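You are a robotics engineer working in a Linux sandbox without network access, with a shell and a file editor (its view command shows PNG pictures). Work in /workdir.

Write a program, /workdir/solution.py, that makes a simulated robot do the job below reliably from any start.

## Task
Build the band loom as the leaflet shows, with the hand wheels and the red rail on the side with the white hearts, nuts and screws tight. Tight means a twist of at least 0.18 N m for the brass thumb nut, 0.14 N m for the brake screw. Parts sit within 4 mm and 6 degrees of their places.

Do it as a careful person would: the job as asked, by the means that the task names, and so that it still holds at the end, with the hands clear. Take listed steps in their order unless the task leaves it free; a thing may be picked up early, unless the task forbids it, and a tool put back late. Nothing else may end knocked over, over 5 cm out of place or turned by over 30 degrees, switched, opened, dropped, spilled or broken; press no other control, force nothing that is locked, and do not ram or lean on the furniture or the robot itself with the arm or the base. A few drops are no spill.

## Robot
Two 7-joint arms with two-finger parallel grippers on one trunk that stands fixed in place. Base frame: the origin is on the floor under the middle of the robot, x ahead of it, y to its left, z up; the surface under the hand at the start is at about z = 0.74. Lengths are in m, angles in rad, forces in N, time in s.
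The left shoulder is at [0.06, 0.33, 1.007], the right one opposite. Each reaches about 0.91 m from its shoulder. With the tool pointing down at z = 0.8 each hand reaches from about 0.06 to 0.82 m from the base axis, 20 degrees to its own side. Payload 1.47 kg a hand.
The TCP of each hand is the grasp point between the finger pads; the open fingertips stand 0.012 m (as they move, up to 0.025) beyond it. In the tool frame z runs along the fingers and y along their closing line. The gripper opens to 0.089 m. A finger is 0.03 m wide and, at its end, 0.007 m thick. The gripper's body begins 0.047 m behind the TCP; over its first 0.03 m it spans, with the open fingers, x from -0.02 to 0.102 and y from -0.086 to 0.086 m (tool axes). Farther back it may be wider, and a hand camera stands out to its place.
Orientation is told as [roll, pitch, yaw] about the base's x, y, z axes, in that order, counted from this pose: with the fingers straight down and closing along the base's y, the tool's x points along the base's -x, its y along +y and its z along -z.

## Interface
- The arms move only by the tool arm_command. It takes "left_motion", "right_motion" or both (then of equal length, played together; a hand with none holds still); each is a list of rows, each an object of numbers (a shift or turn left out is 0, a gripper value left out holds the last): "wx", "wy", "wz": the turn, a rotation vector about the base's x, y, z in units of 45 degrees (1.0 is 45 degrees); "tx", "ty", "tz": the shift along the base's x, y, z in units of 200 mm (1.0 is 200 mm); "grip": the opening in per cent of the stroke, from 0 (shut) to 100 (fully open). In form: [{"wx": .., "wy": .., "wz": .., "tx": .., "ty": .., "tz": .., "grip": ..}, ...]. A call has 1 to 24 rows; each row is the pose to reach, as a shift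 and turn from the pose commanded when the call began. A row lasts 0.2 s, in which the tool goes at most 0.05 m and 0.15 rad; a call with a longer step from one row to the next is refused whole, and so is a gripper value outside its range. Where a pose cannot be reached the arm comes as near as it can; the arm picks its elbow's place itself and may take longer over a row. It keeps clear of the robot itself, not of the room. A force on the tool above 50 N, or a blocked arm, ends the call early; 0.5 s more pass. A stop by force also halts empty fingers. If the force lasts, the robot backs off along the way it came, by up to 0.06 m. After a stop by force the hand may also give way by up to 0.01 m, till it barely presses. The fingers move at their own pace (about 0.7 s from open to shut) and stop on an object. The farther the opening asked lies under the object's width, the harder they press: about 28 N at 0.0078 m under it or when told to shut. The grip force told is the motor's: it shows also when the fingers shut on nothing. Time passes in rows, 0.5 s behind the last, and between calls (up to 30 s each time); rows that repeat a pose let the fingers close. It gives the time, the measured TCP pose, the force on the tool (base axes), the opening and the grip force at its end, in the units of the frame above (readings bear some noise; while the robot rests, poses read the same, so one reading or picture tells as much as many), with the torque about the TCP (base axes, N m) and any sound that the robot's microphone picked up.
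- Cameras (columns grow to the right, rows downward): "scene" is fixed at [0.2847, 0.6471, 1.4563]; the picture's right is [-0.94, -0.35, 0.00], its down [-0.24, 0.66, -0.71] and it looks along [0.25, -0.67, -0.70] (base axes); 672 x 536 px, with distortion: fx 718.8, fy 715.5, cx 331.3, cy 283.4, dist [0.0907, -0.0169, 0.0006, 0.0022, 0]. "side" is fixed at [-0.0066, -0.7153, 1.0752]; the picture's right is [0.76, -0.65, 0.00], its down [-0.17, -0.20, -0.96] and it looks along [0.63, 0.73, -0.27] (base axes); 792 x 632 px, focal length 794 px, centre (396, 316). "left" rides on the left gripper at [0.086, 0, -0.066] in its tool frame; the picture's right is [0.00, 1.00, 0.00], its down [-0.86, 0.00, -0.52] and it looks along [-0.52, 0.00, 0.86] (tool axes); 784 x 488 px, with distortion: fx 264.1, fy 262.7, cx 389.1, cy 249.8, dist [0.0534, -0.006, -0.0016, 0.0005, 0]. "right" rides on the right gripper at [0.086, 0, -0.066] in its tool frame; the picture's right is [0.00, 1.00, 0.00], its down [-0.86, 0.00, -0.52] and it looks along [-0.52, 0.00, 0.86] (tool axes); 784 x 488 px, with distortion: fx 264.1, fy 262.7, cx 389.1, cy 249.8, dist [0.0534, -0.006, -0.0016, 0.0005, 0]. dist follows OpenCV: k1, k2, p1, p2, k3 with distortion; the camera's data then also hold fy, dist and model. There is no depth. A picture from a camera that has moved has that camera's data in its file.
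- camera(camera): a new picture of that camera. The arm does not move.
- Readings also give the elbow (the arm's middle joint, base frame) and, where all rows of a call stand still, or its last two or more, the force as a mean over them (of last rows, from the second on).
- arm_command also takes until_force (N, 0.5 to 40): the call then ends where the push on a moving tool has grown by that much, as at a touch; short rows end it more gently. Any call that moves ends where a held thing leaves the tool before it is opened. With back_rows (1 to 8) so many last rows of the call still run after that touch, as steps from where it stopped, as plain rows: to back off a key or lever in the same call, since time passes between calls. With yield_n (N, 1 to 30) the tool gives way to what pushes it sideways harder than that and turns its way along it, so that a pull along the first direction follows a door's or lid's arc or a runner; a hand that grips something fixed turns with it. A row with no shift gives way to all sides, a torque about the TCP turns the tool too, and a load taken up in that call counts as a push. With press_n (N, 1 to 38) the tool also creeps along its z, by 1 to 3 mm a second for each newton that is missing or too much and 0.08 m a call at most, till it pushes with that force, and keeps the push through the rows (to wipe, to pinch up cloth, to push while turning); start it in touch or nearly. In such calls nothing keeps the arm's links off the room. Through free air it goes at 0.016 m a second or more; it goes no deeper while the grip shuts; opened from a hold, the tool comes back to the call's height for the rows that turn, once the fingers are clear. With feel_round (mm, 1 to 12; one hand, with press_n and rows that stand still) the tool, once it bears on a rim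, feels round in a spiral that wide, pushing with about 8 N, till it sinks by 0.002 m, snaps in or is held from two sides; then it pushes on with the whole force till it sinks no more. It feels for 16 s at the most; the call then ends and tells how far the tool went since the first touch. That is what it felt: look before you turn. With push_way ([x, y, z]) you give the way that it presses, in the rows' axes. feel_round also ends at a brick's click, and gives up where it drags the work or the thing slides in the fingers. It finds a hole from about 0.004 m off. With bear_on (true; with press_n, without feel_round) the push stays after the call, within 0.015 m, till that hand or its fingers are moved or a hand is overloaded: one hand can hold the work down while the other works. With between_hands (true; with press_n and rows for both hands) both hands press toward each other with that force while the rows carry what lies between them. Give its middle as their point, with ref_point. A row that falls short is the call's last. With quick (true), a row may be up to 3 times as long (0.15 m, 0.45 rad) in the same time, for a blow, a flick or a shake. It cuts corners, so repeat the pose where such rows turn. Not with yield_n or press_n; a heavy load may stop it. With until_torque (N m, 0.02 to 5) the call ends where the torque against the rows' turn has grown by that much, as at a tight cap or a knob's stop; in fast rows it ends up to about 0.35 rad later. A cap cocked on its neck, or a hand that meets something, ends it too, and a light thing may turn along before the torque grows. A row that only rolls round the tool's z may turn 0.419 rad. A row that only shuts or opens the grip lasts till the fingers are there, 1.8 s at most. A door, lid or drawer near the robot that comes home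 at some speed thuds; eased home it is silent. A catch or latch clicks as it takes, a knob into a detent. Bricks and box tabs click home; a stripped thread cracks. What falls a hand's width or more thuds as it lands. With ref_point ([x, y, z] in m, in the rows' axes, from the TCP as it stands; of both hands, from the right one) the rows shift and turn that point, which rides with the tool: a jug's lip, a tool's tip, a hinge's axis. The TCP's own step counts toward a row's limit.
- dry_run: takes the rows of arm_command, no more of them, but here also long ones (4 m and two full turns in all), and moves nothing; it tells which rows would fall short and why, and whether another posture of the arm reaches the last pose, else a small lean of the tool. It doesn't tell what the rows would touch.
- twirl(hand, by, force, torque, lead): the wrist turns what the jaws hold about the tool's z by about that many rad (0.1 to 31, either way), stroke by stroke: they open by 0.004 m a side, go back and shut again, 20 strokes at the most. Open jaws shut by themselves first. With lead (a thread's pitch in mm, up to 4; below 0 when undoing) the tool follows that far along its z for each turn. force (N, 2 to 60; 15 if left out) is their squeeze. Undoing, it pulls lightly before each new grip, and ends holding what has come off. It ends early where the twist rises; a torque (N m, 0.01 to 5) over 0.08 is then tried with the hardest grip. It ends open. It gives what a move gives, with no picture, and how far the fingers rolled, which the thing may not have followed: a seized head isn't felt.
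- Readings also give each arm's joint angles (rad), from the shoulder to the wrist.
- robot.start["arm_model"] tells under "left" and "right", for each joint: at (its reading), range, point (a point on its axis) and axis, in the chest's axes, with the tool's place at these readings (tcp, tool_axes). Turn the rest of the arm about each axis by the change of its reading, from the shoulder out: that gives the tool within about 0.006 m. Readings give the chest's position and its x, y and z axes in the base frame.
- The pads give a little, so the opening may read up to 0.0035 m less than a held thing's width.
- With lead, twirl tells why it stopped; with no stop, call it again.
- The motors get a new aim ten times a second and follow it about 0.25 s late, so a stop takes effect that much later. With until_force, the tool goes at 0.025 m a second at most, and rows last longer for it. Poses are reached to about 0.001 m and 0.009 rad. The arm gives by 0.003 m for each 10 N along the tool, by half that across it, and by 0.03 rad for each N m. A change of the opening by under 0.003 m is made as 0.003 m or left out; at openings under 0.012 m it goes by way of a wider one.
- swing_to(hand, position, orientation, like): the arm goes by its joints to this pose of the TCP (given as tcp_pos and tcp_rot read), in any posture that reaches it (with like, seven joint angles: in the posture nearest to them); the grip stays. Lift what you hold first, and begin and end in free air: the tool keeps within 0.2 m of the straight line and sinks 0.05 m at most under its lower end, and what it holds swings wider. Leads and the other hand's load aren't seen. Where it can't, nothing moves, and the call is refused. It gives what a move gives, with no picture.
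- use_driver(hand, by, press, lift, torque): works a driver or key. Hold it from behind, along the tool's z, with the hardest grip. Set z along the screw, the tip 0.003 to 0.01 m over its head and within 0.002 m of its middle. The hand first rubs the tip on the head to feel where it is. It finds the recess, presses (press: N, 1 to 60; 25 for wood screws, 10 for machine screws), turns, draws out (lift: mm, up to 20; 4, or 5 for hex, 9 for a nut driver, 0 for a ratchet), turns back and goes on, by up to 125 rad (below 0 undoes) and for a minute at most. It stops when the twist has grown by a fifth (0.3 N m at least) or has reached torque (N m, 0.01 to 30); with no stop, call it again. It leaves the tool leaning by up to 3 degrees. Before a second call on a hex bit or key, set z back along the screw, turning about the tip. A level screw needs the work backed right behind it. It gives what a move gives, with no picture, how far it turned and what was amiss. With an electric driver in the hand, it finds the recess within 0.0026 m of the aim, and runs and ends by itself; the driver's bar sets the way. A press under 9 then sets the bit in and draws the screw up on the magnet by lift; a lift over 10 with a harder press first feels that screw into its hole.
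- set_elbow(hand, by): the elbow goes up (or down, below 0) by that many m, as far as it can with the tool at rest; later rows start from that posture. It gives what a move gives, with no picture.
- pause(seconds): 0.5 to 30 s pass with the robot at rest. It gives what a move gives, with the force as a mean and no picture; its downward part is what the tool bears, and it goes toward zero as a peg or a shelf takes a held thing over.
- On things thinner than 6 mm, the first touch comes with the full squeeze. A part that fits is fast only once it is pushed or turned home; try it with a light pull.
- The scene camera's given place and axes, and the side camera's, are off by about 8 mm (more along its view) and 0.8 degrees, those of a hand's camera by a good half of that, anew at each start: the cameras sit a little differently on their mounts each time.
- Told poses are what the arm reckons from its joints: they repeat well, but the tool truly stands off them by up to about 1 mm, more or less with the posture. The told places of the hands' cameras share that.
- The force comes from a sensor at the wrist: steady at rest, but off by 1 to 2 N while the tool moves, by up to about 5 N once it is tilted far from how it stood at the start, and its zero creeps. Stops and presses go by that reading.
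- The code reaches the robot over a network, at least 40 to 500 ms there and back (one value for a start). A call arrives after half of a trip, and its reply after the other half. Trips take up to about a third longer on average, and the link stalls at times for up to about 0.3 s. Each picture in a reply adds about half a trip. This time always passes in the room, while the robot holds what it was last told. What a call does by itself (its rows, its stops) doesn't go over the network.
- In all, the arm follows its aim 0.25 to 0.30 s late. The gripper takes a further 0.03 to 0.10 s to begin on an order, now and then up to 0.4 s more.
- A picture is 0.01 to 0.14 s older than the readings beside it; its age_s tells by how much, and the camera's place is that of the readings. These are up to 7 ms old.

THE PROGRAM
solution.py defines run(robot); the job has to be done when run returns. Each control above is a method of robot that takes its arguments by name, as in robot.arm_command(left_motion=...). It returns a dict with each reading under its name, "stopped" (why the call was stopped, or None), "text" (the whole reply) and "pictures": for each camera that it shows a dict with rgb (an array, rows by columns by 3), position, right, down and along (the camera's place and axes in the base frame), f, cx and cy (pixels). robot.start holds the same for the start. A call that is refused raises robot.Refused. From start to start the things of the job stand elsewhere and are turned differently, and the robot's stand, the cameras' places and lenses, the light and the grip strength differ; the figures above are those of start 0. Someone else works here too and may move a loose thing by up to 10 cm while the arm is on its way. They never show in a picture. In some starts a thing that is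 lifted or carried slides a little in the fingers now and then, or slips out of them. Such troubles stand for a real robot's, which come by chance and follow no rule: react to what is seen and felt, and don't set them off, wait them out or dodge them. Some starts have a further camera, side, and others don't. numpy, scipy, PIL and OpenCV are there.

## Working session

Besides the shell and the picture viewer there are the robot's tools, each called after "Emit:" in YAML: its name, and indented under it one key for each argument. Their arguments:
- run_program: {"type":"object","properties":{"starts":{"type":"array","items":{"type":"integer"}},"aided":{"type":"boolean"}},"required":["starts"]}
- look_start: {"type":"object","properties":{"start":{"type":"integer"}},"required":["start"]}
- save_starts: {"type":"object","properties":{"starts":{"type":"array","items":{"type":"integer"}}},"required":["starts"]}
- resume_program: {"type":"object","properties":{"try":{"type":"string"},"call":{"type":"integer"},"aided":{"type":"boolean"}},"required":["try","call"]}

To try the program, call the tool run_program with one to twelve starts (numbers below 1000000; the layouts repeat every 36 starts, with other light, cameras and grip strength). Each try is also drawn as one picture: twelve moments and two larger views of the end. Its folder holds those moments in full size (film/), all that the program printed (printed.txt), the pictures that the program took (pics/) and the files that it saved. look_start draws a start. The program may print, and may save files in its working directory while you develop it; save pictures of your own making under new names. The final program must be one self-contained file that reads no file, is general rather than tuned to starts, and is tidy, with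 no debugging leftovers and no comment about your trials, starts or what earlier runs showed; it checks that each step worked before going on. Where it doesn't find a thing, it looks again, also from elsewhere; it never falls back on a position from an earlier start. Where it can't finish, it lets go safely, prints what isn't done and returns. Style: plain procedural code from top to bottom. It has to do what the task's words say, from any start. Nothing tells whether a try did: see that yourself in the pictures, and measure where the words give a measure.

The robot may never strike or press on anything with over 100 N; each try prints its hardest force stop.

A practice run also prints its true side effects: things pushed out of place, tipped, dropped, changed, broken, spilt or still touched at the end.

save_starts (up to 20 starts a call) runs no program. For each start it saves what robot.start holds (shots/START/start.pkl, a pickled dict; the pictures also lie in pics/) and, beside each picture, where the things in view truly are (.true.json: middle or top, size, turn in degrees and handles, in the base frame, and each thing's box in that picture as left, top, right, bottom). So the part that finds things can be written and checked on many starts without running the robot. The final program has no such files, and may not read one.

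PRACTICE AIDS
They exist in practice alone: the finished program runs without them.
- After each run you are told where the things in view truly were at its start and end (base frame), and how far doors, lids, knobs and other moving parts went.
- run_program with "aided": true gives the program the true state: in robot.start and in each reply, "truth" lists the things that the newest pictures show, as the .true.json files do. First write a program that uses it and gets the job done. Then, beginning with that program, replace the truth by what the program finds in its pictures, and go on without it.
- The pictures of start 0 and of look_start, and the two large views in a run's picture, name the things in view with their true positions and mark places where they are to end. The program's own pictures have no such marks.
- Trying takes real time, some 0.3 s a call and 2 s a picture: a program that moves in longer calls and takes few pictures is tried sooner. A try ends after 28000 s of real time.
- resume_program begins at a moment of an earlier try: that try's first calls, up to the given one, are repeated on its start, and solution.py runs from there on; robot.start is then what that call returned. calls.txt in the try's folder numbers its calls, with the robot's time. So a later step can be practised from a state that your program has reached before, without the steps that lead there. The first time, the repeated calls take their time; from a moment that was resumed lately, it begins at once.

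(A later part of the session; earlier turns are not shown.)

Emit:
run_program:
  starts: [5000,5001,5002,5003,5004,5005,5006,5007,5008,5009]
  aided: false

```text
start 5000: the program ran to its end; ended at 1714 s after 487 calls; force stops 0; side effects: none; picture: runs/042_start5000/film.png
truly, at the start (base frame, m): notched post middle [0.841, 0.427, 0.774], turned 77.0 degrees; notched post middle [0.523, 0.367, 0.782], turned 9.0 degrees; notched post middle [0.582, 0.259, 0.782], turned 5.0 degrees; notched post middle [0.769, 0.117, 0.749], turned 77.0 degrees; grooved post middle [0.607, 0.422, 0.782], turned 66.0 degrees; wooden washer middle [0.468, 0.419, 0.752], turned 60.0 degrees; grooved post middle [0.762, 0.288, 0.774], turned 166.0 degrees; wooden washer middle [0.629, 0.327, 0.752], turned 64.0 degrees; warp beam middle [0.562, -0.195, 0.77], turned -90.0 degrees; cloth beam middle [0.562, -0.265, 0.77], turned -90.0 degrees; brake rail middle [0.415, 0.03, 0.757], turned -90.0 degrees; plain rail middle [0.692, 0.03, 0.757], turned -90.0 degrees; rigid heddle middle [0.61, -0.355, 0.796], turned -90.0 degrees; brass thumb nut middle [0.404, 0.3, 0.755], turned -5.0 degrees; brass thumb nut middle [0.47, 0.324, 0.755], turned -81.0 degrees; brake screw middle [0.689, -0.357, 0.761], turned 57.0 degrees
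truly, at the end (base frame, m): notched post middle [0.628, 0.14, 0.79], turned -90.0 degrees; notched post middle [0.493, -0.081, 0.79], turned -90.0 degrees; notched post middle [0.629, -0.08, 0.79], turned 90.0 degrees; notched post middle [0.492, 0.14, 0.79], turned 90.0 degrees; grooved post middle [0.619, 0.03, 0.79], turned -89.0 degrees; wooden washer middle [0.492, 0.029, 0.84], turned -53.0 degrees; grooved post middle [0.502, 0.03, 0.79], turned 90.0 degrees; wooden washer middle [0.628, 0.029, 0.84], turned -17.0 degrees; warp beam middle [0.552, 0.14, 0.81], turned -90.0 degrees; cloth beam middle [0.553, -0.081, 0.81], turned -90.0 degrees; brake rail middle [0.493, 0.029, 0.827], turned -89.0 degrees; plain rail middle [0.628, 0.03, 0.827], turned -90.0 degrees; rigid heddle middle [0.561, 0.03, 0.817], turned -90.0 degrees; brass thumb nut middle [0.492, 0.03, 0.851], turned -45.0 degrees; brass thumb nut middle [0.628, 0.03, 0.851], turned -117.0 degrees; brake screw middle [0.492, 0.139, 0.832], turned 95.0 degrees
Trying again: the screw needs a second look
Trying again: the screw needs a second look
The loom is built.

start 5001: the program ran to its end; ended at 1810 s after 504 calls; force stops 0; side effects: none; picture: runs/042_start5001/film.png
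truly, at the start (base frame, m): notched post middle [0.581, 0.248, 0.782], turned 166.0 degrees; notched post middle [0.583, 0.3, 0.782], turned 88.0 degrees; notched post middle [0.708, 0.148, 0.774], turned -76.0 degrees; notched post middle [0.658, 0.265, 0.782], turned 29.0 degrees; grooved post middle [0.494, 0.408, 0.782], turned 53.0 degrees; wooden washer middle [0.306, 0.138, 0.75], turned 89.0 degrees; grooved post middle [0.712, 0.353, 0.758], turned -86.0 degrees; wooden washer middle [0.509, 0.304, 0.752], turned 138.0 degrees; warp beam middle [0.512, -0.195, 0.77], turned -90.0 degrees; cloth beam middle [0.512, -0.265, 0.77], turned -90.0 degrees; brake rail middle [0.385, 0.088, 0.757], turned 87.0 degrees; plain rail middle [0.642, 0.03, 0.757], turned -90.0 degrees; rigid heddle middle [0.56, -0.355, 0.796], turned -90.0 degrees; brass thumb nut middle [0.351, 0.272, 0.755], turned 65.0 degrees; brass thumb nut middle [0.357, 0.387, 0.755], turned -23.0 degrees; brake screw middle [0.577, -0.319, 0.761], turned 27.0 degrees
truly, at the end (base frame, m): notched post middle [0.577, 0.142, 0.79], turned 90.0 degrees; notched post middle [0.441, 0.142, 0.79], turned 90.0 degrees; notched post middle [0.44, -0.078, 0.79], turned -90.0 degrees; notched post middle [0.576, -0.079, 0.79], turned -90.0 degrees; grooved post middle [0.567, 0.031, 0.79], turned -90.0 degrees; wooden washer middle [0.44, 0.032, 0.84], turned 0.0 degrees; grooved post middle [0.449, 0.032, 0.79], turned 90.0 degrees; wooden washer middle [0.576, 0.031, 0.84], turned 49.0 degrees; warp beam middle [0.501, 0.142, 0.81], turned -90.0 degrees; cloth beam middle [0.5, -0.078, 0.81], turned -90.0 degrees; brake rail middle [0.44, 0.032, 0.827], turned 90.0 degrees; plain rail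 middle [0.576, 0.031, 0.827], turned -90.0 degrees; rigid heddle middle [0.509, 0.032, 0.817], turned -90.0 degrees; brass thumb nut middle [0.44, 0.032, 0.851], turned 37.0 degrees; brass thumb nut middle [0.576, 0.032, 0.851], turned -78.0 degrees; brake screw middle [0.44, -0.078, 0.832], turned -88.0 degrees
The loom is built.

start 5002: the program ran to its end; ended at 1792 s after 504 calls; force stops 0; side effects: none; picture: runs/042_start5002/film.png
truly, at the start (base frame, m): notched post middle [0.664, 0.271, 0.782], turned 15.0 degrees; notched post middle [0.605, 0.322, 0.782], turned -130.0 degrees; notched post middle [0.766, 0.264, 0.774], turned 76.0 degrees; notched post middle [0.778, 0.187, 0.774], turned 115.0 degrees; grooved post middle [0.512, 0.318, 0.782], turned 39.0 degrees; wooden washer middle [0.389, 0.222, 0.752], turned 120.0 degrees; grooved post middle [0.71, 0.326, 0.782], turned -140.0 degrees; wooden washer middle [0.578, 0.195, 0.752], turned 21.0 degrees; warp beam middle [0.562, -0.295, 0.77], turned -90.0 degrees; cloth beam middle [0.562, -0.365, 0.77], turned -90.0 degrees; brake rail middle [0.415, -0.07, 0.757], turned -90.0 degrees; plain rail middle [0.692, -0.07, 0.757], turned -90.0 degrees; rigid heddle middle [0.61, -0.455, 0.796], turned -90.0 degrees; brass thumb nut middle [0.388, 0.11, 0.755], turned -64.0 degrees; brass thumb nut middle [0.45, 0.273, 0.755], turned 23.0 degrees; brake screw middle [0.471, -0.487, 0.761], turned 19.0 degrees
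truly, at the end (base frame, m): notched post middle [0.493, -0.181, 0.79], turned -90.0 degrees; notched post middle [0.629, 0.039, 0.79], turned -90.0 degrees; notched post middle [0.629, -0.181, 0.79], turned 90.0 degrees; notched post middle [0.493, 0.039, 0.79], turned 90.0 degrees; grooved post middle [0.502, -0.071, 0.79], turned 90.0 degrees; wooden washer middle [0.629, -0.07, 0.84], turned 152.0 degrees; grooved post middle [0.619, -0.071, 0.79], turned -90.0 degrees; wooden washer middle [0.493, -0.071, 0.84], turned -55.0 degrees; warp beam middle [0.553, 0.039, 0.81], turned -90.0 degrees; cloth beam middle [0.552, -0.181, 0.81], turned -90.0 degrees; brake rail middle [0.493, -0.071, 0.827], turned -90.0 degrees; plain rail middle [0.629, -0.07, 0.827], turned -90.0 degrees; rigid heddle middle [0.561, -0.071, 0.817], turned -90.0 degrees; brass thumb nut middle [0.629, -0.07, 0.851], turned -102.0 degrees; brass thumb nut middle [0.493, -0.071, 0.851], turned -21.0 degrees; brake screw middle [0.493, -0.181, 0.832], turned -50.0 degrees
Trying again: the screw does not show where it was
Trying again: the screw does not show where it was
The loom is built.

start 5003: the program ran to its end; ended at 1646 s after 434 calls; force stops 0; side effects: none; picture: runs/042_start5003/film.png
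truly, at the start (base frame, m): notched post middle [0.767, 0.285, 0.774], turned 135.0 degrees; notched post middle [0.564, 0.287, 0.782], turned 176.0 degrees; notched post middle [0.649, 0.13, 0.782], turned 39.0 degrees; notched post middle [0.721, 0.234, 0.774], turned -140.0 degrees; grooved post middle [0.482, 0.321, 0.782], turned 29.0 degrees; wooden washer middle [0.326, 0.057, 0.752], turned -143.0 degrees; grooved post middle [0.713, 0.305, 0.774], turned 97.0 degrees; wooden washer middle [0.524, 0.246, 0.752], turned 46.0 degrees; warp beam middle [0.512, -0.245, 0.77], turned -90.0 degrees; cloth beam middle [0.512, -0.315, 0.77], turned -90.0 degrees; brake rail middle [0.365, -0.02, 0.757], turned -90.0 degrees; plain rail middle [0.644, -0.073, 0.757], turned 99.0 degrees; rigid heddle middle [0.56, -0.405, 0.796], turned -90.0 degrees; brass thumb nut middle [0.538, 0.403, 0.755], turned 56.0 degrees; brass thumb nut middle [0.443, 0.389, 0.755], turned 87.0 degrees; brake screw middle [0.448, -0.445, 0.761], turned -137.0 degrees
truly, at the end (base frame, m): notched post middle [0.441, 0.09, 0.79], turned 90.0 degrees; notched post middle [0.576, -0.131, 0.79], turned 90.0 degrees; notched post middle [0.441, -0.13, 0.79], turned 90.0 degrees; notched post middle [0.577, 0.089, 0.79], turned -90.0 degrees; grooved post middle [0.568, -0.021, 0.79], turned -90.0 degrees; wooden washer middle [0.576, -0.021, 0.84], turned 170.0 degrees; grooved post middle [0.45, -0.02, 0.79], turned 90.0 degrees; wooden washer middle [0.44, -0.02, 0.84], turned -28.0 degrees; warp beam middle [0.501, 0.09, 0.81], turned -90.0 degrees; cloth beam middle [0.5, -0.13, 0.81], turned -91.0 degrees; brake rail middle [0.441, -0.019, 0.827], turned -91.0 degrees; plain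 rail middle [0.576, -0.021, 0.827], turned 90.0 degrees; rigid heddle middle [0.509, -0.02, 0.817], turned -90.0 degrees; brass thumb nut middle [0.441, -0.02, 0.851], turned -23.0 degrees; brass thumb nut middle [0.577, -0.021, 0.851], turned 29.0 degrees; brake screw middle [0.44, -0.129, 0.832], turned -58.0 degrees
Trying again: the screw does not show where it was
The loom is built.

start 5004: the program ran to its end; ended at 1794 s after 479 calls; force stops 0; side effects: none; picture: runs/042_start5004/film.png
truly, at the start (base frame, m): notched post middle [0.694, 0.022, 0.774], turned 49.0 degrees; notched post middle [0.54, 0.27, 0.782], turned -97.0 degrees; notched post middle [0.654, 0.354, 0.782], turned 150.0 degrees; notched post middle [0.657, 0.195, 0.782], turned 167.0 degrees; grooved post middle [0.524, 0.328, 0.782], turned -136.0 degrees; wooden washer middle [0.428, 0.187, 0.752], turned 14.0 degrees; grooved post middle [0.722, 0.253, 0.774], turned -70.0 degrees; wooden washer middle [0.487, 0.274, 0.752], turned 171.0 degrees; warp beam middle [0.512, -0.245, 0.77], turned -90.0 degrees; cloth beam middle [0.512, -0.315, 0.77], turned -90.0 degrees; brake rail middle [0.365, -0.02, 0.757], turned -90.0 degrees; plain rail middle [0.631, 0.026, 0.757], turned -94.0 degrees; rigid heddle middle [0.56, -0.405, 0.796], turned -90.0 degrees; brass thumb nut middle [0.317, -0.005, 0.755], turned -24.0 degrees; brass thumb nut middle [0.348, 0.255, 0.755], turned 123.0 degrees; brake screw middle [0.389, -0.33, 0.761], turned -70.0 degrees
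truly, at the end (base frame, m): notched post middle [0.443, 0.09, 0.79], turned 90.0 degrees; notched post middle [0.579, 0.089, 0.79], turned 90.0 degrees; notched post middle [0.441, -0.13, 0.79], turned 90.0 degrees; notched post middle [0.577, -0.131, 0.79], turned 90.0 degrees; grooved post middle [0.451, -0.02, 0.79], turned 90.0 degrees; wooden washer middle [0.442, -0.019, 0.84], turned 43.0 degrees; grooved post middle [0.569, -0.021, 0.79], turned -90.0 degrees; wooden washer middle [0.579, -0.021, 0.84], turned 89.0 degrees; warp beam middle [0.503, 0.09, 0.81], turned -90.0 degrees; cloth beam middle [0.501, -0.13, 0.81], turned -90.0 degrees; brake rail middle [0.442, -0.02, 0.827], turned -90.0 degrees; plain rail middle [0.578, -0.021, 0.827], turned -91.0 degrees; rigid heddle middle [0.51, -0.021, 0.817], turned -90.0 degrees; brass thumb nut middle [0.442, -0.02, 0.851], turned -22.0 degrees; brass thumb nut middle [0.578, -0.021, 0.851], turned 81.0 degrees; brake screw middle [0.443, 0.09, 0.832], turned 95.0 degrees
Trying again: the washer does not show where it was
The loom is built.

start 5005: the program ran to its end; ended at 2214 s after 747 calls; force stops 0; side effects: none; picture: runs/042_start5005/film.png
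truly, at the start (base frame, m): notched post middle [0.61, 0.188, 0.782], turned -108.0 degrees; notched post middle [0.586, 0.303, 0.782], turned 127.0 degrees; notched post middle [0.831, 0.22, 0.774], turned 104.0 degrees; notched post middle [0.78, 0.261, 0.749], turned 101.0 degrees; grooved post middle [0.531, 0.36, 0.782], turned 149.0 degrees; wooden washer middle [0.513, 0.176, 0.752], turned -76.0 degrees; grooved post middle [0.868, 0.296, 0.774], turned -49.0 degrees; wooden washer middle [0.51, 0.27, 0.752], turned -90.0 degrees; warp beam middle [0.562, -0.245, 0.77], turned -90.0 degrees; cloth beam middle [0.562, -0.315, 0.77], turned -90.0 degrees; brake rail middle [0.415, -0.02, 0.757], turned -90.0 degrees; plain rail middle [0.73, -0.238, 0.753], turned -85.0 degrees; rigid heddle middle [0.61, -0.405, 0.796], turned -90.0 degrees; brass thumb nut middle [0.425, 0.354, 0.755], turned -123.0 degrees; brass thumb nut middle [0.374, 0.197, 0.755], turned 167.0 degrees; brake screw middle [0.678, -0.365, 0.761], turned 163.0 degrees
truly, at the end (base frame, m): notched post middle [0.626, -0.129, 0.79], turned -91.0 degrees; notched post middle [0.49, -0.128, 0.79], turned 90.0 degrees; notched post middle [0.627, 0.091, 0.79], turned 90.0 degrees; notched post middle [0.491, 0.091, 0.79], turned 90.0 degrees; grooved post middle [0.617, -0.019, 0.79], turned -90.0 degrees; wooden washer middle [0.49, -0.018, 0.84], turned -47.0 degrees; grooved post middle [0.5, -0.018, 0.79], turned 90.0 degrees; wooden washer middle [0.626, -0.02, 0.84], turned -164.0 degrees; warp beam middle [0.552, 0.09, 0.81], turned -90.0 degrees; cloth beam middle [0.551, -0.128, 0.81], turned -91.0 degrees; brake rail middle [0.491, -0.018, 0.827], turned -91.0 degrees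; plain rail middle [0.627, -0.019, 0.827], turned -91.0 degrees; rigid heddle middle [0.559, -0.019, 0.817], turned -90.0 degrees; brass thumb nut middle [0.491, -0.018, 0.851], turned -179.0 degrees; brass thumb nut middle [0.627, -0.019, 0.851], turned 123.0 degrees; brake screw middle [0.493, 0.092, 0.832], turned 101.0 degrees
Trying again: the grooved post needs a second look
Trying again: the right hand was stopped on its way: fell short
Trying again: the screw did not go in
The loom is built.

start 5006: the program ran to its end; ended at 1795 s after 498 calls; force stops 0; side effects: none; picture: runs/042_start5006/film.png
truly, at the start (base frame, m): notched post middle [0.537, 0.296, 0.782], turned -9.0 degrees; notched post middle [0.46, 0.39, 0.782], turned 130.0 degrees; notched post middle [0.607, 0.148, 0.756], turned -149.0 degrees; notched post middle [0.632, 0.36, 0.749], turned -115.0 degrees; grooved post middle [0.389, 0.379, 0.782], turned -27.0 degrees; wooden washer middle [0.285, 0.392, 0.752], turned -161.0 degrees; grooved post middle [0.689, 0.37, 0.774], turned -161.0 degrees; wooden washer middle [0.378, 0.444, 0.752], turned -143.0 degrees; warp beam middle [0.412, -0.145, 0.77], turned -90.0 degrees; cloth beam middle [0.412, -0.215, 0.77], turned -90.0 degrees; brake rail middle [0.265, 0.08, 0.757], turned -90.0 degrees; plain rail middle [0.542, 0.08, 0.757], turned -90.0 degrees; rigid heddle middle [0.46, -0.305, 0.796], turned -90.0 degrees; brass thumb nut middle [0.212, 0.224, 0.755], turned -57.0 degrees; brass thumb nut middle [0.314, 0.445, 0.755], turned 19.0 degrees; brake screw middle [0.391, -0.271, 0.761], turned -105.0 degrees
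truly, at the end (base frame, m): notched post middle [0.478, -0.03, 0.79], turned -90.0 degrees; notched post middle [0.342, -0.029, 0.79], turned 90.0 degrees; notched post middle [0.48, 0.19, 0.79], turned 90.0 degrees; notched post middle [0.344, 0.191, 0.79], turned 90.0 degrees; grooved post middle [0.47, 0.08, 0.79], turned -90.0 degrees; wooden washer middle [0.343, 0.081, 0.84], turned 104.0 degrees; grooved post middle [0.352, 0.081, 0.79], turned 90.0 degrees; wooden washer middle [0.479, 0.08, 0.84], turned 111.0 degrees; warp beam middle [0.406, 0.191, 0.81], turned -90.0 degrees; cloth beam middle [0.404, -0.029, 0.81], turned -90.0 degrees; brake rail middle [0.344, 0.081, 0.827], turned -90.0 degrees; plain rail middle [0.479, 0.08, 0.827], turned -91.0 degrees; rigid heddle middle [0.411, 0.08, 0.817], turned -90.0 degrees; brass thumb nut middle [0.343, 0.081, 0.851], turned -57.0 degrees; brass thumb nut middle [0.479, 0.08, 0.851], turned -43.0 degrees; brake screw middle [0.343, -0.029, 0.832], turned -55.0 degrees
Trying again: the washer slipped out of the fingers
Trying again: the screw does not show where it was
Trying again: the screw needs a second look
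The loom is built.

start 5007: the program ran to its end; ended at 2225 s after 647 calls; force stops 0; side effects: none; picture: runs/042_start5007/film.png
truly, at the start (base frame, m): notched post middle [0.741, 0.234, 0.774], turned -90.0 degrees; notched post middle [0.64, 0.342, 0.782], turned -134.0 degrees; notched post middle [0.764, 0.324, 0.756], turned -6.0 degrees; notched post middle [0.867, 0.289, 0.774], turned -83.0 degrees; grooved post middle [0.581, 0.308, 0.782], turned 6.0 degrees; wooden washer middle [0.471, 0.447, 0.752], turned -106.0 degrees; grooved post middle [0.76, 0.168, 0.756], turned -165.0 degrees; wooden washer middle [0.518, 0.354, 0.752], turned -152.0 degrees; warp beam middle [0.562, -0.195, 0.77], turned -90.0 degrees; cloth beam middle [0.562, -0.265, 0.77], turned -90.0 degrees; brake rail middle [0.415, 0.03, 0.757], turned -90.0 degrees; plain rail middle [0.702, -0.062, 0.757], turned -92.0 degrees; rigid heddle middle [0.61, -0.355, 0.796], turned -90.0 degrees; brass thumb nut middle [0.441, 0.277, 0.755], turned -153.0 degrees; brass thumb nut middle [0.421, 0.216, 0.755], turned 161.0 degrees; brake screw middle [0.473, -0.313, 0.761], turned -108.0 degrees
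truly, at the end (base frame, m): notched post middle [0.626, -0.077, 0.79], turned -91.0 degrees; notched post middle [0.49, -0.076, 0.79], turned 89.0 degrees; notched post middle [0.493, 0.144, 0.79], turned -91.0 degrees; notched post middle [0.629, 0.143, 0.79], turned -91.0 degrees; grooved post middle [0.619, 0.033, 0.79], turned -91.0 degrees; wooden washer middle [0.627, 0.032, 0.84], turned 149.0 degrees; grooved post middle [0.501, 0.034, 0.79], turned 89.0 degrees; wooden washer middle [0.491, 0.033, 0.84], turned 119.0 degrees; warp beam middle [0.553, 0.143, 0.81], turned -90.0 degrees; cloth beam middle [0.551, -0.077, 0.81], turned -90.0 degrees; brake rail middle [0.491, 0.033, 0.827], turned -91.0 degrees; plain rail middle [0.627, 0.032, 0.827], turned -90.0 degrees; rigid heddle middle [0.56, 0.033, 0.817], turned -91.0 degrees; brass thumb nut middle [0.491, 0.034, 0.851], turned -179.0 degrees; brass thumb nut middle [0.627, 0.032, 0.851], turned 134.0 degrees; brake screw middle [0.493, 0.143, 0.832], turned 111.0 degrees
Trying again: the notched post has slid too far in the fingers
Trying again: the grooved post does not show where it was
Trying again: the grooved post did not go in
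The loom is built.

start 5008: the program ran to its end; ended at 1546 s after 429 calls; force stops 0; side effects: none; picture: runs/042_start5008/film.png
truly, at the start (base frame, m): notched post middle [0.585, 0.184, 0.782], turned 5.0 degrees; notched post middle [0.49, 0.32, 0.782], turned -97.0 degrees; notched post middle [0.602, 0.244, 0.782], turned -129.0 degrees; notched post middle [0.587, 0.417, 0.782], turned 104.0 degrees; grooved post middle [0.461, 0.38, 0.782], turned 153.0 degrees; wooden washer middle [0.306, 0.418, 0.752], turned 25.0 degrees; grooved post middle [0.73, 0.344, 0.774], turned -109.0 degrees; wooden washer middle [0.4, 0.365, 0.752], turned 5.0 degrees; warp beam middle [0.462, -0.195, 0.77], turned -90.0 degrees; cloth beam middle [0.462, -0.265, 0.77], turned -90.0 degrees; brake rail middle [0.315, 0.03, 0.757], turned -90.0 degrees; plain rail middle [0.592, 0.03, 0.757], turned -90.0 degrees; rigid heddle middle [0.51, -0.355, 0.796], turned -90.0 degrees; brass thumb nut middle [0.263, 0.131, 0.755], turned 126.0 degrees; brass thumb nut middle [0.419, 0.257, 0.755], turned -140.0 degrees; brake screw middle [0.346, -0.299, 0.761], turned -79.0 degrees
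truly, at the end (base frame, m): notched post middle [0.392, -0.082, 0.79], turned -90.0 degrees; notched post middle [0.527, 0.139, 0.79], turned -90.0 degrees; notched post middle [0.392, 0.139, 0.79], turned -90.0 degrees; notched post middle [0.528, -0.081, 0.79], turned 90.0 degrees; grooved post middle [0.401, 0.029, 0.79], turned 90.0 degrees; wooden washer middle [0.392, 0.029, 0.84], turned -90.0 degrees; grooved post middle [0.519, 0.029, 0.79], turned -90.0 degrees; wooden washer middle [0.528, 0.029, 0.84], turned -90.0 degrees; warp beam middle [0.452, 0.138, 0.81], turned -90.0 degrees; cloth beam middle [0.452, -0.081, 0.81], turned -90.0 degrees; brake rail middle [0.392, 0.028, 0.827], turned -90.0 degrees; plain rail middle [0.527, 0.029, 0.827], turned -90.0 degrees; rigid heddle middle [0.46, 0.029, 0.817], turned -90.0 degrees; brass thumb nut middle [0.392, 0.028, 0.851], turned 106.0 degrees; brass thumb nut middle [0.528, 0.029, 0.851], turned -162.0 degrees; brake screw middle [0.392, 0.138, 0.832], turned -40.0 degrees
The loom is built.

start 5009: the program ran to its end; ended at 1881 s after 612 calls; force stops 0; side effects: none; picture: runs/042_start5009/film.png
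truly, at the start (base frame, m): notched post middle [0.857, 0.454, 0.774], turned -164.0 degrees; notched post middle [0.72, 0.444, 0.782], turned 81.0 degrees; notched post middle [0.802, 0.331, 0.782], turned 38.0 degrees; notched post middle [0.776, 0.377, 0.782], turned -147.0 degrees; grooved post middle [0.709, 0.526, 0.782], turned -2.0 degrees; wooden washer middle [0.529, 0.392, 0.752], turned 151.0 degrees; grooved post middle [0.703, 0.382, 0.782], turned 127.0 degrees; wooden washer middle [0.631, 0.47, 0.752], turned -40.0 degrees; warp beam middle [0.662, -0.095, 0.77], turned -90.0 degrees; cloth beam middle [0.662, -0.165, 0.77], turned -90.0 degrees; brake rail middle [0.515, 0.185, 0.757], turned 85.0 degrees; plain rail middle [0.809, -0.148, 0.757], turned -81.0 degrees; rigid heddle middle [0.71, -0.255, 0.796], turned -90.0 degrees; brass thumb nut middle [0.452, 0.181, 0.75], turned -21.0 degrees; brass thumb nut middle [0.517, 0.494, 0.755], turned 29.0 degrees; brake screw middle [0.565, -0.223, 0.761], turned -176.0 degrees
truly, at the end (base frame, m): notched post middle [0.726, 0.241, 0.79], turned 90.0 degrees; notched post middle [0.591, 0.02, 0.79], turned -90.0 degrees; notched post middle [0.59, 0.24, 0.79], turned 90.0 degrees; notched post middle [0.726, 0.021, 0.79], turned -90.0 degrees; grooved post middle [0.717, 0.131, 0.79], turned -90.0 degrees; wooden washer middle [0.591, 0.131, 0.84], turned 48.0 degrees; grooved post middle [0.599, 0.131, 0.79], turned 90.0 degrees; wooden washer middle [0.727, 0.131, 0.84], turned -161.0 degrees; warp beam middle [0.651, 0.24, 0.81], turned -90.0 degrees; cloth beam middle [0.651, 0.021, 0.81], turned -90.0 degrees; brake rail middle [0.591, 0.13, 0.827], turned 90.0 degrees; plain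 rail middle [0.726, 0.131, 0.827], turned 90.0 degrees; rigid heddle middle [0.658, 0.131, 0.817], turned 90.0 degrees; brass thumb nut middle [0.59, 0.13, 0.851], turned -161.0 degrees; brass thumb nut middle [0.726, 0.131, 0.851], turned -40.0 degrees; brake screw middle [0.591, 0.02, 0.832], turned -49.0 degrees
Trying again: the notched post slipped out of the fingers
Trying again: the notched post slipped out of the fingers
Trying again: the washer slipped out of the fingers
Trying again: the screw does not show where it was
Trying again: the screw needs a second look
The loom is built.
```

```bash
cd /workdir && cat dev/ends.py && python3 dev/ends.py 042_ ; ls runs/042_start5000 runs/042_start5000/film; ls runs/042_start5000/pics | tail -8; tail -12 runs/042_start5000/calls.txt; for s in 0 1 2 3 4 5 6 7 8 9; do echo -n "500$s twirls: "; grep -c twirl runs/042_start500$s/calls.txt; done
```

```text
"""ends.py RUNPREFIX -> pics/ends.png: two of the last close pictures of every try"""
import sys,glob,cv2,numpy as np
tiles=[]
for d in sorted(glob.glob('/workdir/runs/%s*'%sys.argv[1])):
    js=sorted(glob.glob(d+'/pics/*t.png'),key=lambda f:int(f.split('/')[-1].split('_')[0]))[-3:-1]
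    for j in js:
        im=cv2.resize(cv2.imread(j)[30:370,150:630],(360,255),interpolation=cv2.INTER_AREA)
        cv2.putText(im,d.split('/')[-1][4:],(4,16),0,0.55,(0,255,255),2); tiles.append(im)
tiles+=[np.zeros_like(tiles[0])]*(-len(tiles)%4)
cv2.imwrite('/workdir/pics/ends.png',np.vstack([np.hstack(tiles[i:i+4]) for i in range(0,len(tiles),4)]))
runs/042_start5000:
calls.txt
film
film.png
pics
printed.txt
solution.py

runs/042_start5000/film:
00_0s.png
01_43s.png
02_86s.png
03_163s.png
04_233s.png
05_332s.png
06_469s.png
07_652s.png
08_1002s.png
09_1179s.png
10_1449s.png
11_1714s.png
534_right.json
534_right.png
537_left.json
537_left.png
539_left.json
539_left.png
542_left.json
542_left.png
476 1684.8 s arm_command
477 1686.4 s arm_command
478 1686.5 s camera
479 1692.4 s arm_command
480 1696.8 s arm_command
481 1696.9 s camera
482 1700.6 s arm_command
483 1700.8 s camera
484 1705.7 s arm_command
485 1708.8 s arm_command
486 1709.0 s camera
487 1713.9 s arm_command
5000 twirls: 12
5001 twirls: 12
5002 twirls: 12
5003 twirls: 12
5004 twirls: 12
5005 twirls: 12
5006 twirls: 12
5007 twirls: 12
5008 twirls: 12
5009 twirls: 12
```

View /workdir/pics/ends.png

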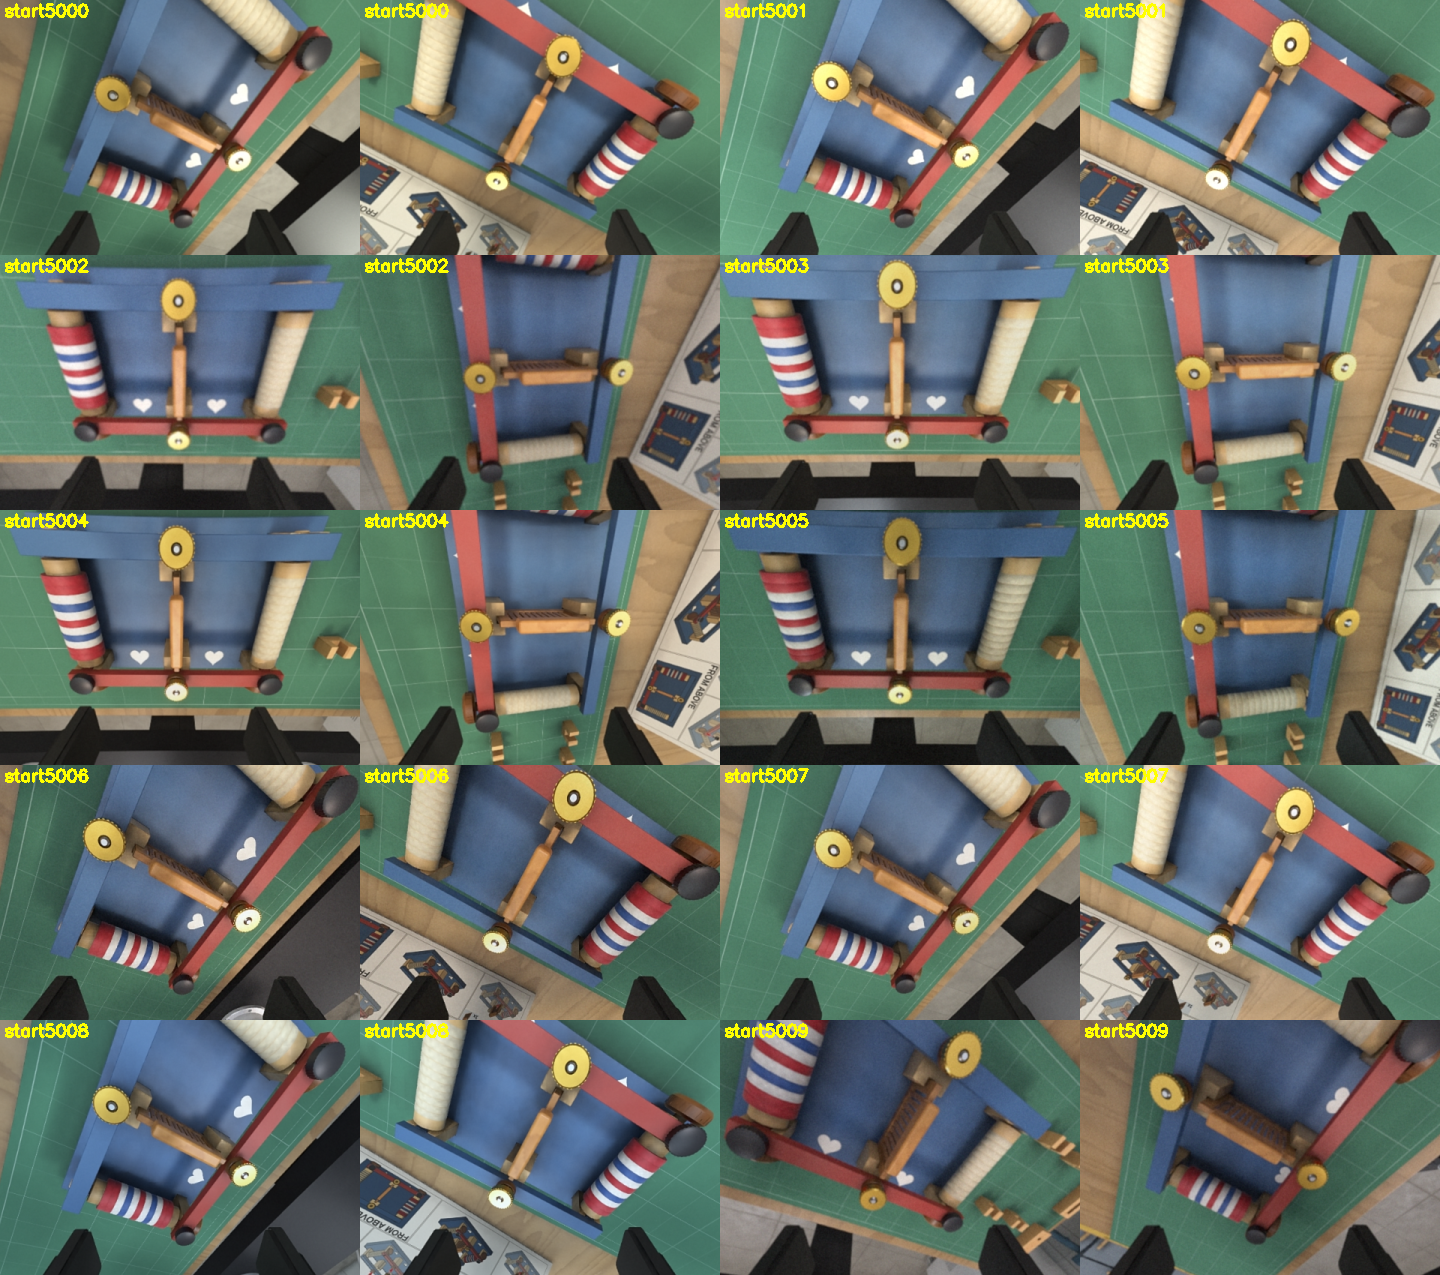

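```bash
cd /workdir && cmp solution.py runs/042_start5005/solution.py && echo "same file as run"; cat runs/042_start5005/printed.txt; grep -n "def cross" -A32 solution.py; grep -n "#" solution.py | grep -v "^[0-9]*:# ----" | cut -c1-150; grep -n -i "trial\|start [0-9]\|earlier\|debug\|todo" solution.py; ls runs/042_start5005/film; awk '{print $4}' runs/042_start5005/calls.txt | sort | uniq -c
```

```text
same file as run
Trying again: the grooved post needs a second look
Trying again: the right hand was stopped on its way: fell short
Trying again: the screw did not go in
The loom is built.
632:def cross(hand, goal, gap, rest):
633-    """Goes to a pose along a free path; where the hand or its load comes down on something, it lifts off again."""
634-    unloaded = contact_force(hand)
635-    for attempt in range(3):
636-        if attempt == 2:
637-            make_room(hand)
638-        sag = arm_poses(hand, natural_joints(hand)[None])[1][0, 3, 2] - S["reading"][hand + "_elbow"][2]
639-        if sag > 0.04:
640-            command("set_elbow", hand=hand, by=float(sag))
641-        path, tight = free_path(hand, goal, max(finger_gap(hand), gap or 0))
642-        stopped = move(hand, path, gap=gap, rest=rest, **({"until_force": 8} if tight else {}))
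643-        if stopped and (contact_force(hand) - unloaded)[2] > 4:
644-            move(hand, shifted(tool_pose(hand), 0.03 * Z), pace=0.3)
645-            raise Trouble(f"the {hand} hand came down on something")
646-        if stopped != "fell short":
647-            break
648-    if stopped:
649-        raise (Blocked if stopped == "fell short" else Trouble)(f"the {hand} hand was stopped on its way: {stopped}")
650-
651-
652-# ---------------------------------------------------------------- pictures
653-
654-def make_view(picture, hand, tool, levers, gap):
655-    """A picture freed of its distortion, with its edges and the part of it that the fingers leave free."""
656-    f, cx, cy = picture["f"], picture["cx"], picture["cy"]
657-    height, width = picture["rgb"].shape[:2]
658-    lens, ideal = (np.array([[f, 0, cx], [0, fy, cy], [0, 0, 1]]) for fy in (picture.get("fy", f), f))
659-    u, v = cv2.initUndistortRectifyMap(lens, np.array(picture.get("dist", np.zeros(5)), float), None, ideal,
660-                                       (width, height), cv2.CV_32FC1)
661-    rgb = cv2.GaussianBlur(cv2.remap(picture["rgb"].astype(np.float32), u, v, cv2.INTER_CUBIC), (0, 0), 0.6)
662-    axes = Rotation.from_matrix(np.array([picture["right"], picture["down"], picture["along"]]).T).as_matrix()
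663-    view = dict(hand=hand, told=tool, levers=levers, on_tool=inverse(tool) @ pose(picture["position"], axes),
664-                gap=gap, f=f, centre=np.array([cx, cy]), rgb=np.clip(rgb + 0.5, 0, 255).astype(np.uint8),
16:CRUISE_Z, SKIM_Z = 0.822, 0.780  # the levels that clear a loose post on end, and any other loose part
18:PLAY = 0.014  # how much wider than a part the fingers open
19:APPROACH = 0.055  # the straight last stretch to a grip
20:HOVER = 0.012  # how far over its place a part is lined up
21:SLACK = 0.008  # a part that ends no more than this too high has entered its seat
22:PITCH, THREAD = 0.001, 0.006  # the threads' pitch and their length till tight
23:SURE, LIKELY = 0.55, 0.42  # how well a model has to agree with the pictures
28:# Solids in mm: boxes (x0, x1, y0, y1, z0, z1) and drums along z (radius, z0, z1, x, y).
29:# Marks on their faces: rings (radius, z, x, y) and pits (x0, x1, y0, y1, z).
30:# rests: the thing's own directions that may point up as it lies.  poises: more of them, in which it isn't steady.
31:# flip: a half turn about this axis doesn't show.  footed: it matters all the same, for it puts the thing on its head.
32:# twin: turned over about the x axis at this height, it differs in small details only.
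72:# Grips in mm: the closing axis, the width there, the points to grip and how far the fingertips may reach past them.
95:# The openings for a push, and the side of the finger that pushes where they are open.
100:BASE_BLUE = np.array([0.77, 1, 1.27])  # red, green and blue of the base in a picture with no colour cast
102:# Ranges of hue in degrees, and of saturation and brightness as shares of the most.
118:# The state of the work: the robot's last readings, its calibration, the things, the seats and what each hand holds.
275:    """The numbers of the orientations that differ from all earlier ones."""
00_0s.png
01_43s.png
02_131s.png
03_226s.png
04_318s.png
05_443s.png
06_687s.png
07_988s.png
08_1312s.png
09_1534s.png
10_1900s.png
11_2214s.png
    587 arm_command
    140 camera
      6 set_elbow
      2 swing_to
     12 twirl
```

View /workdir/runs/042_start5005/film.png

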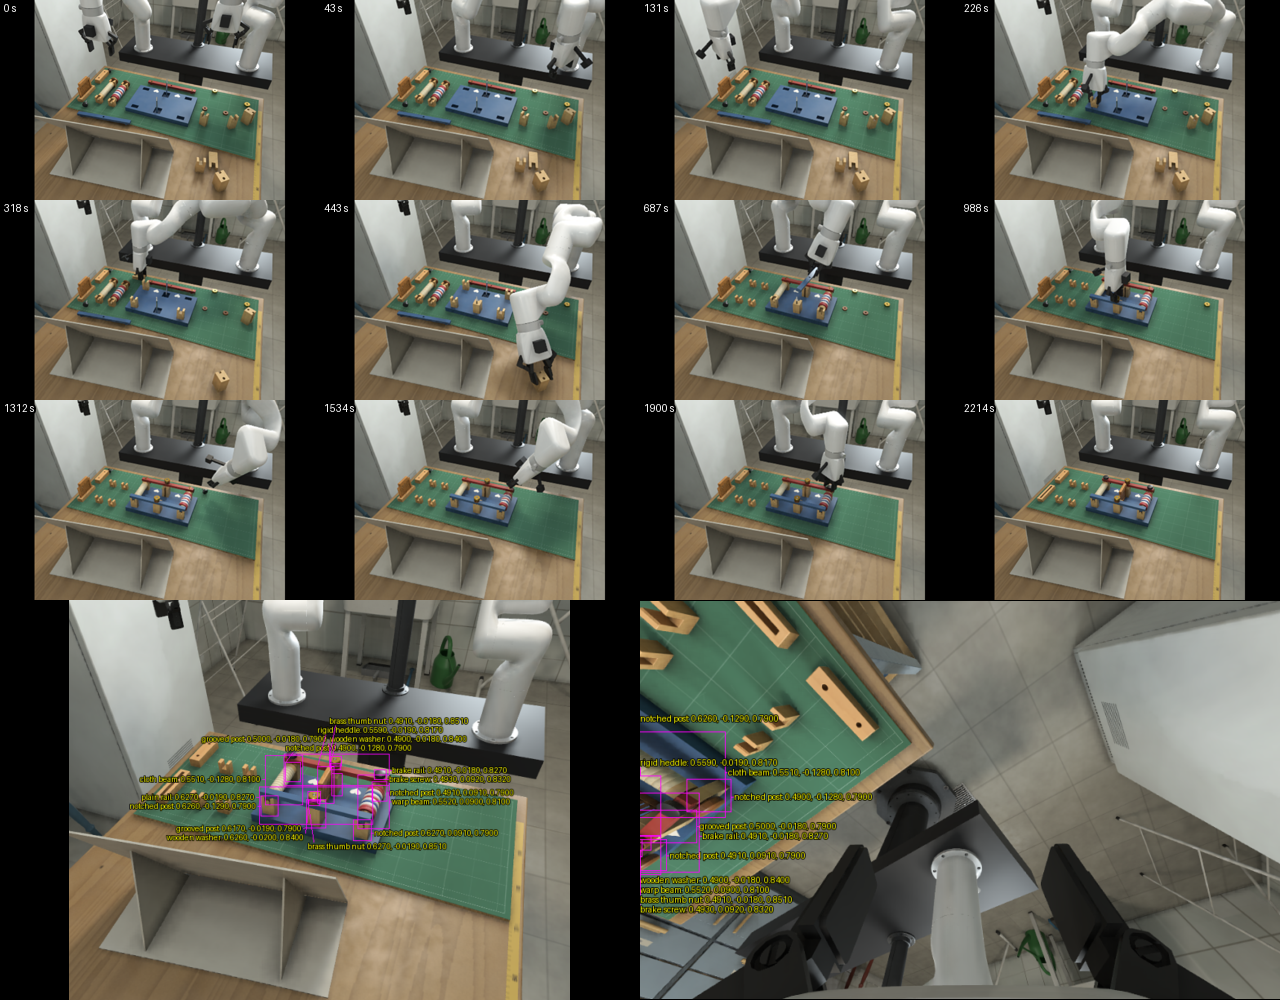

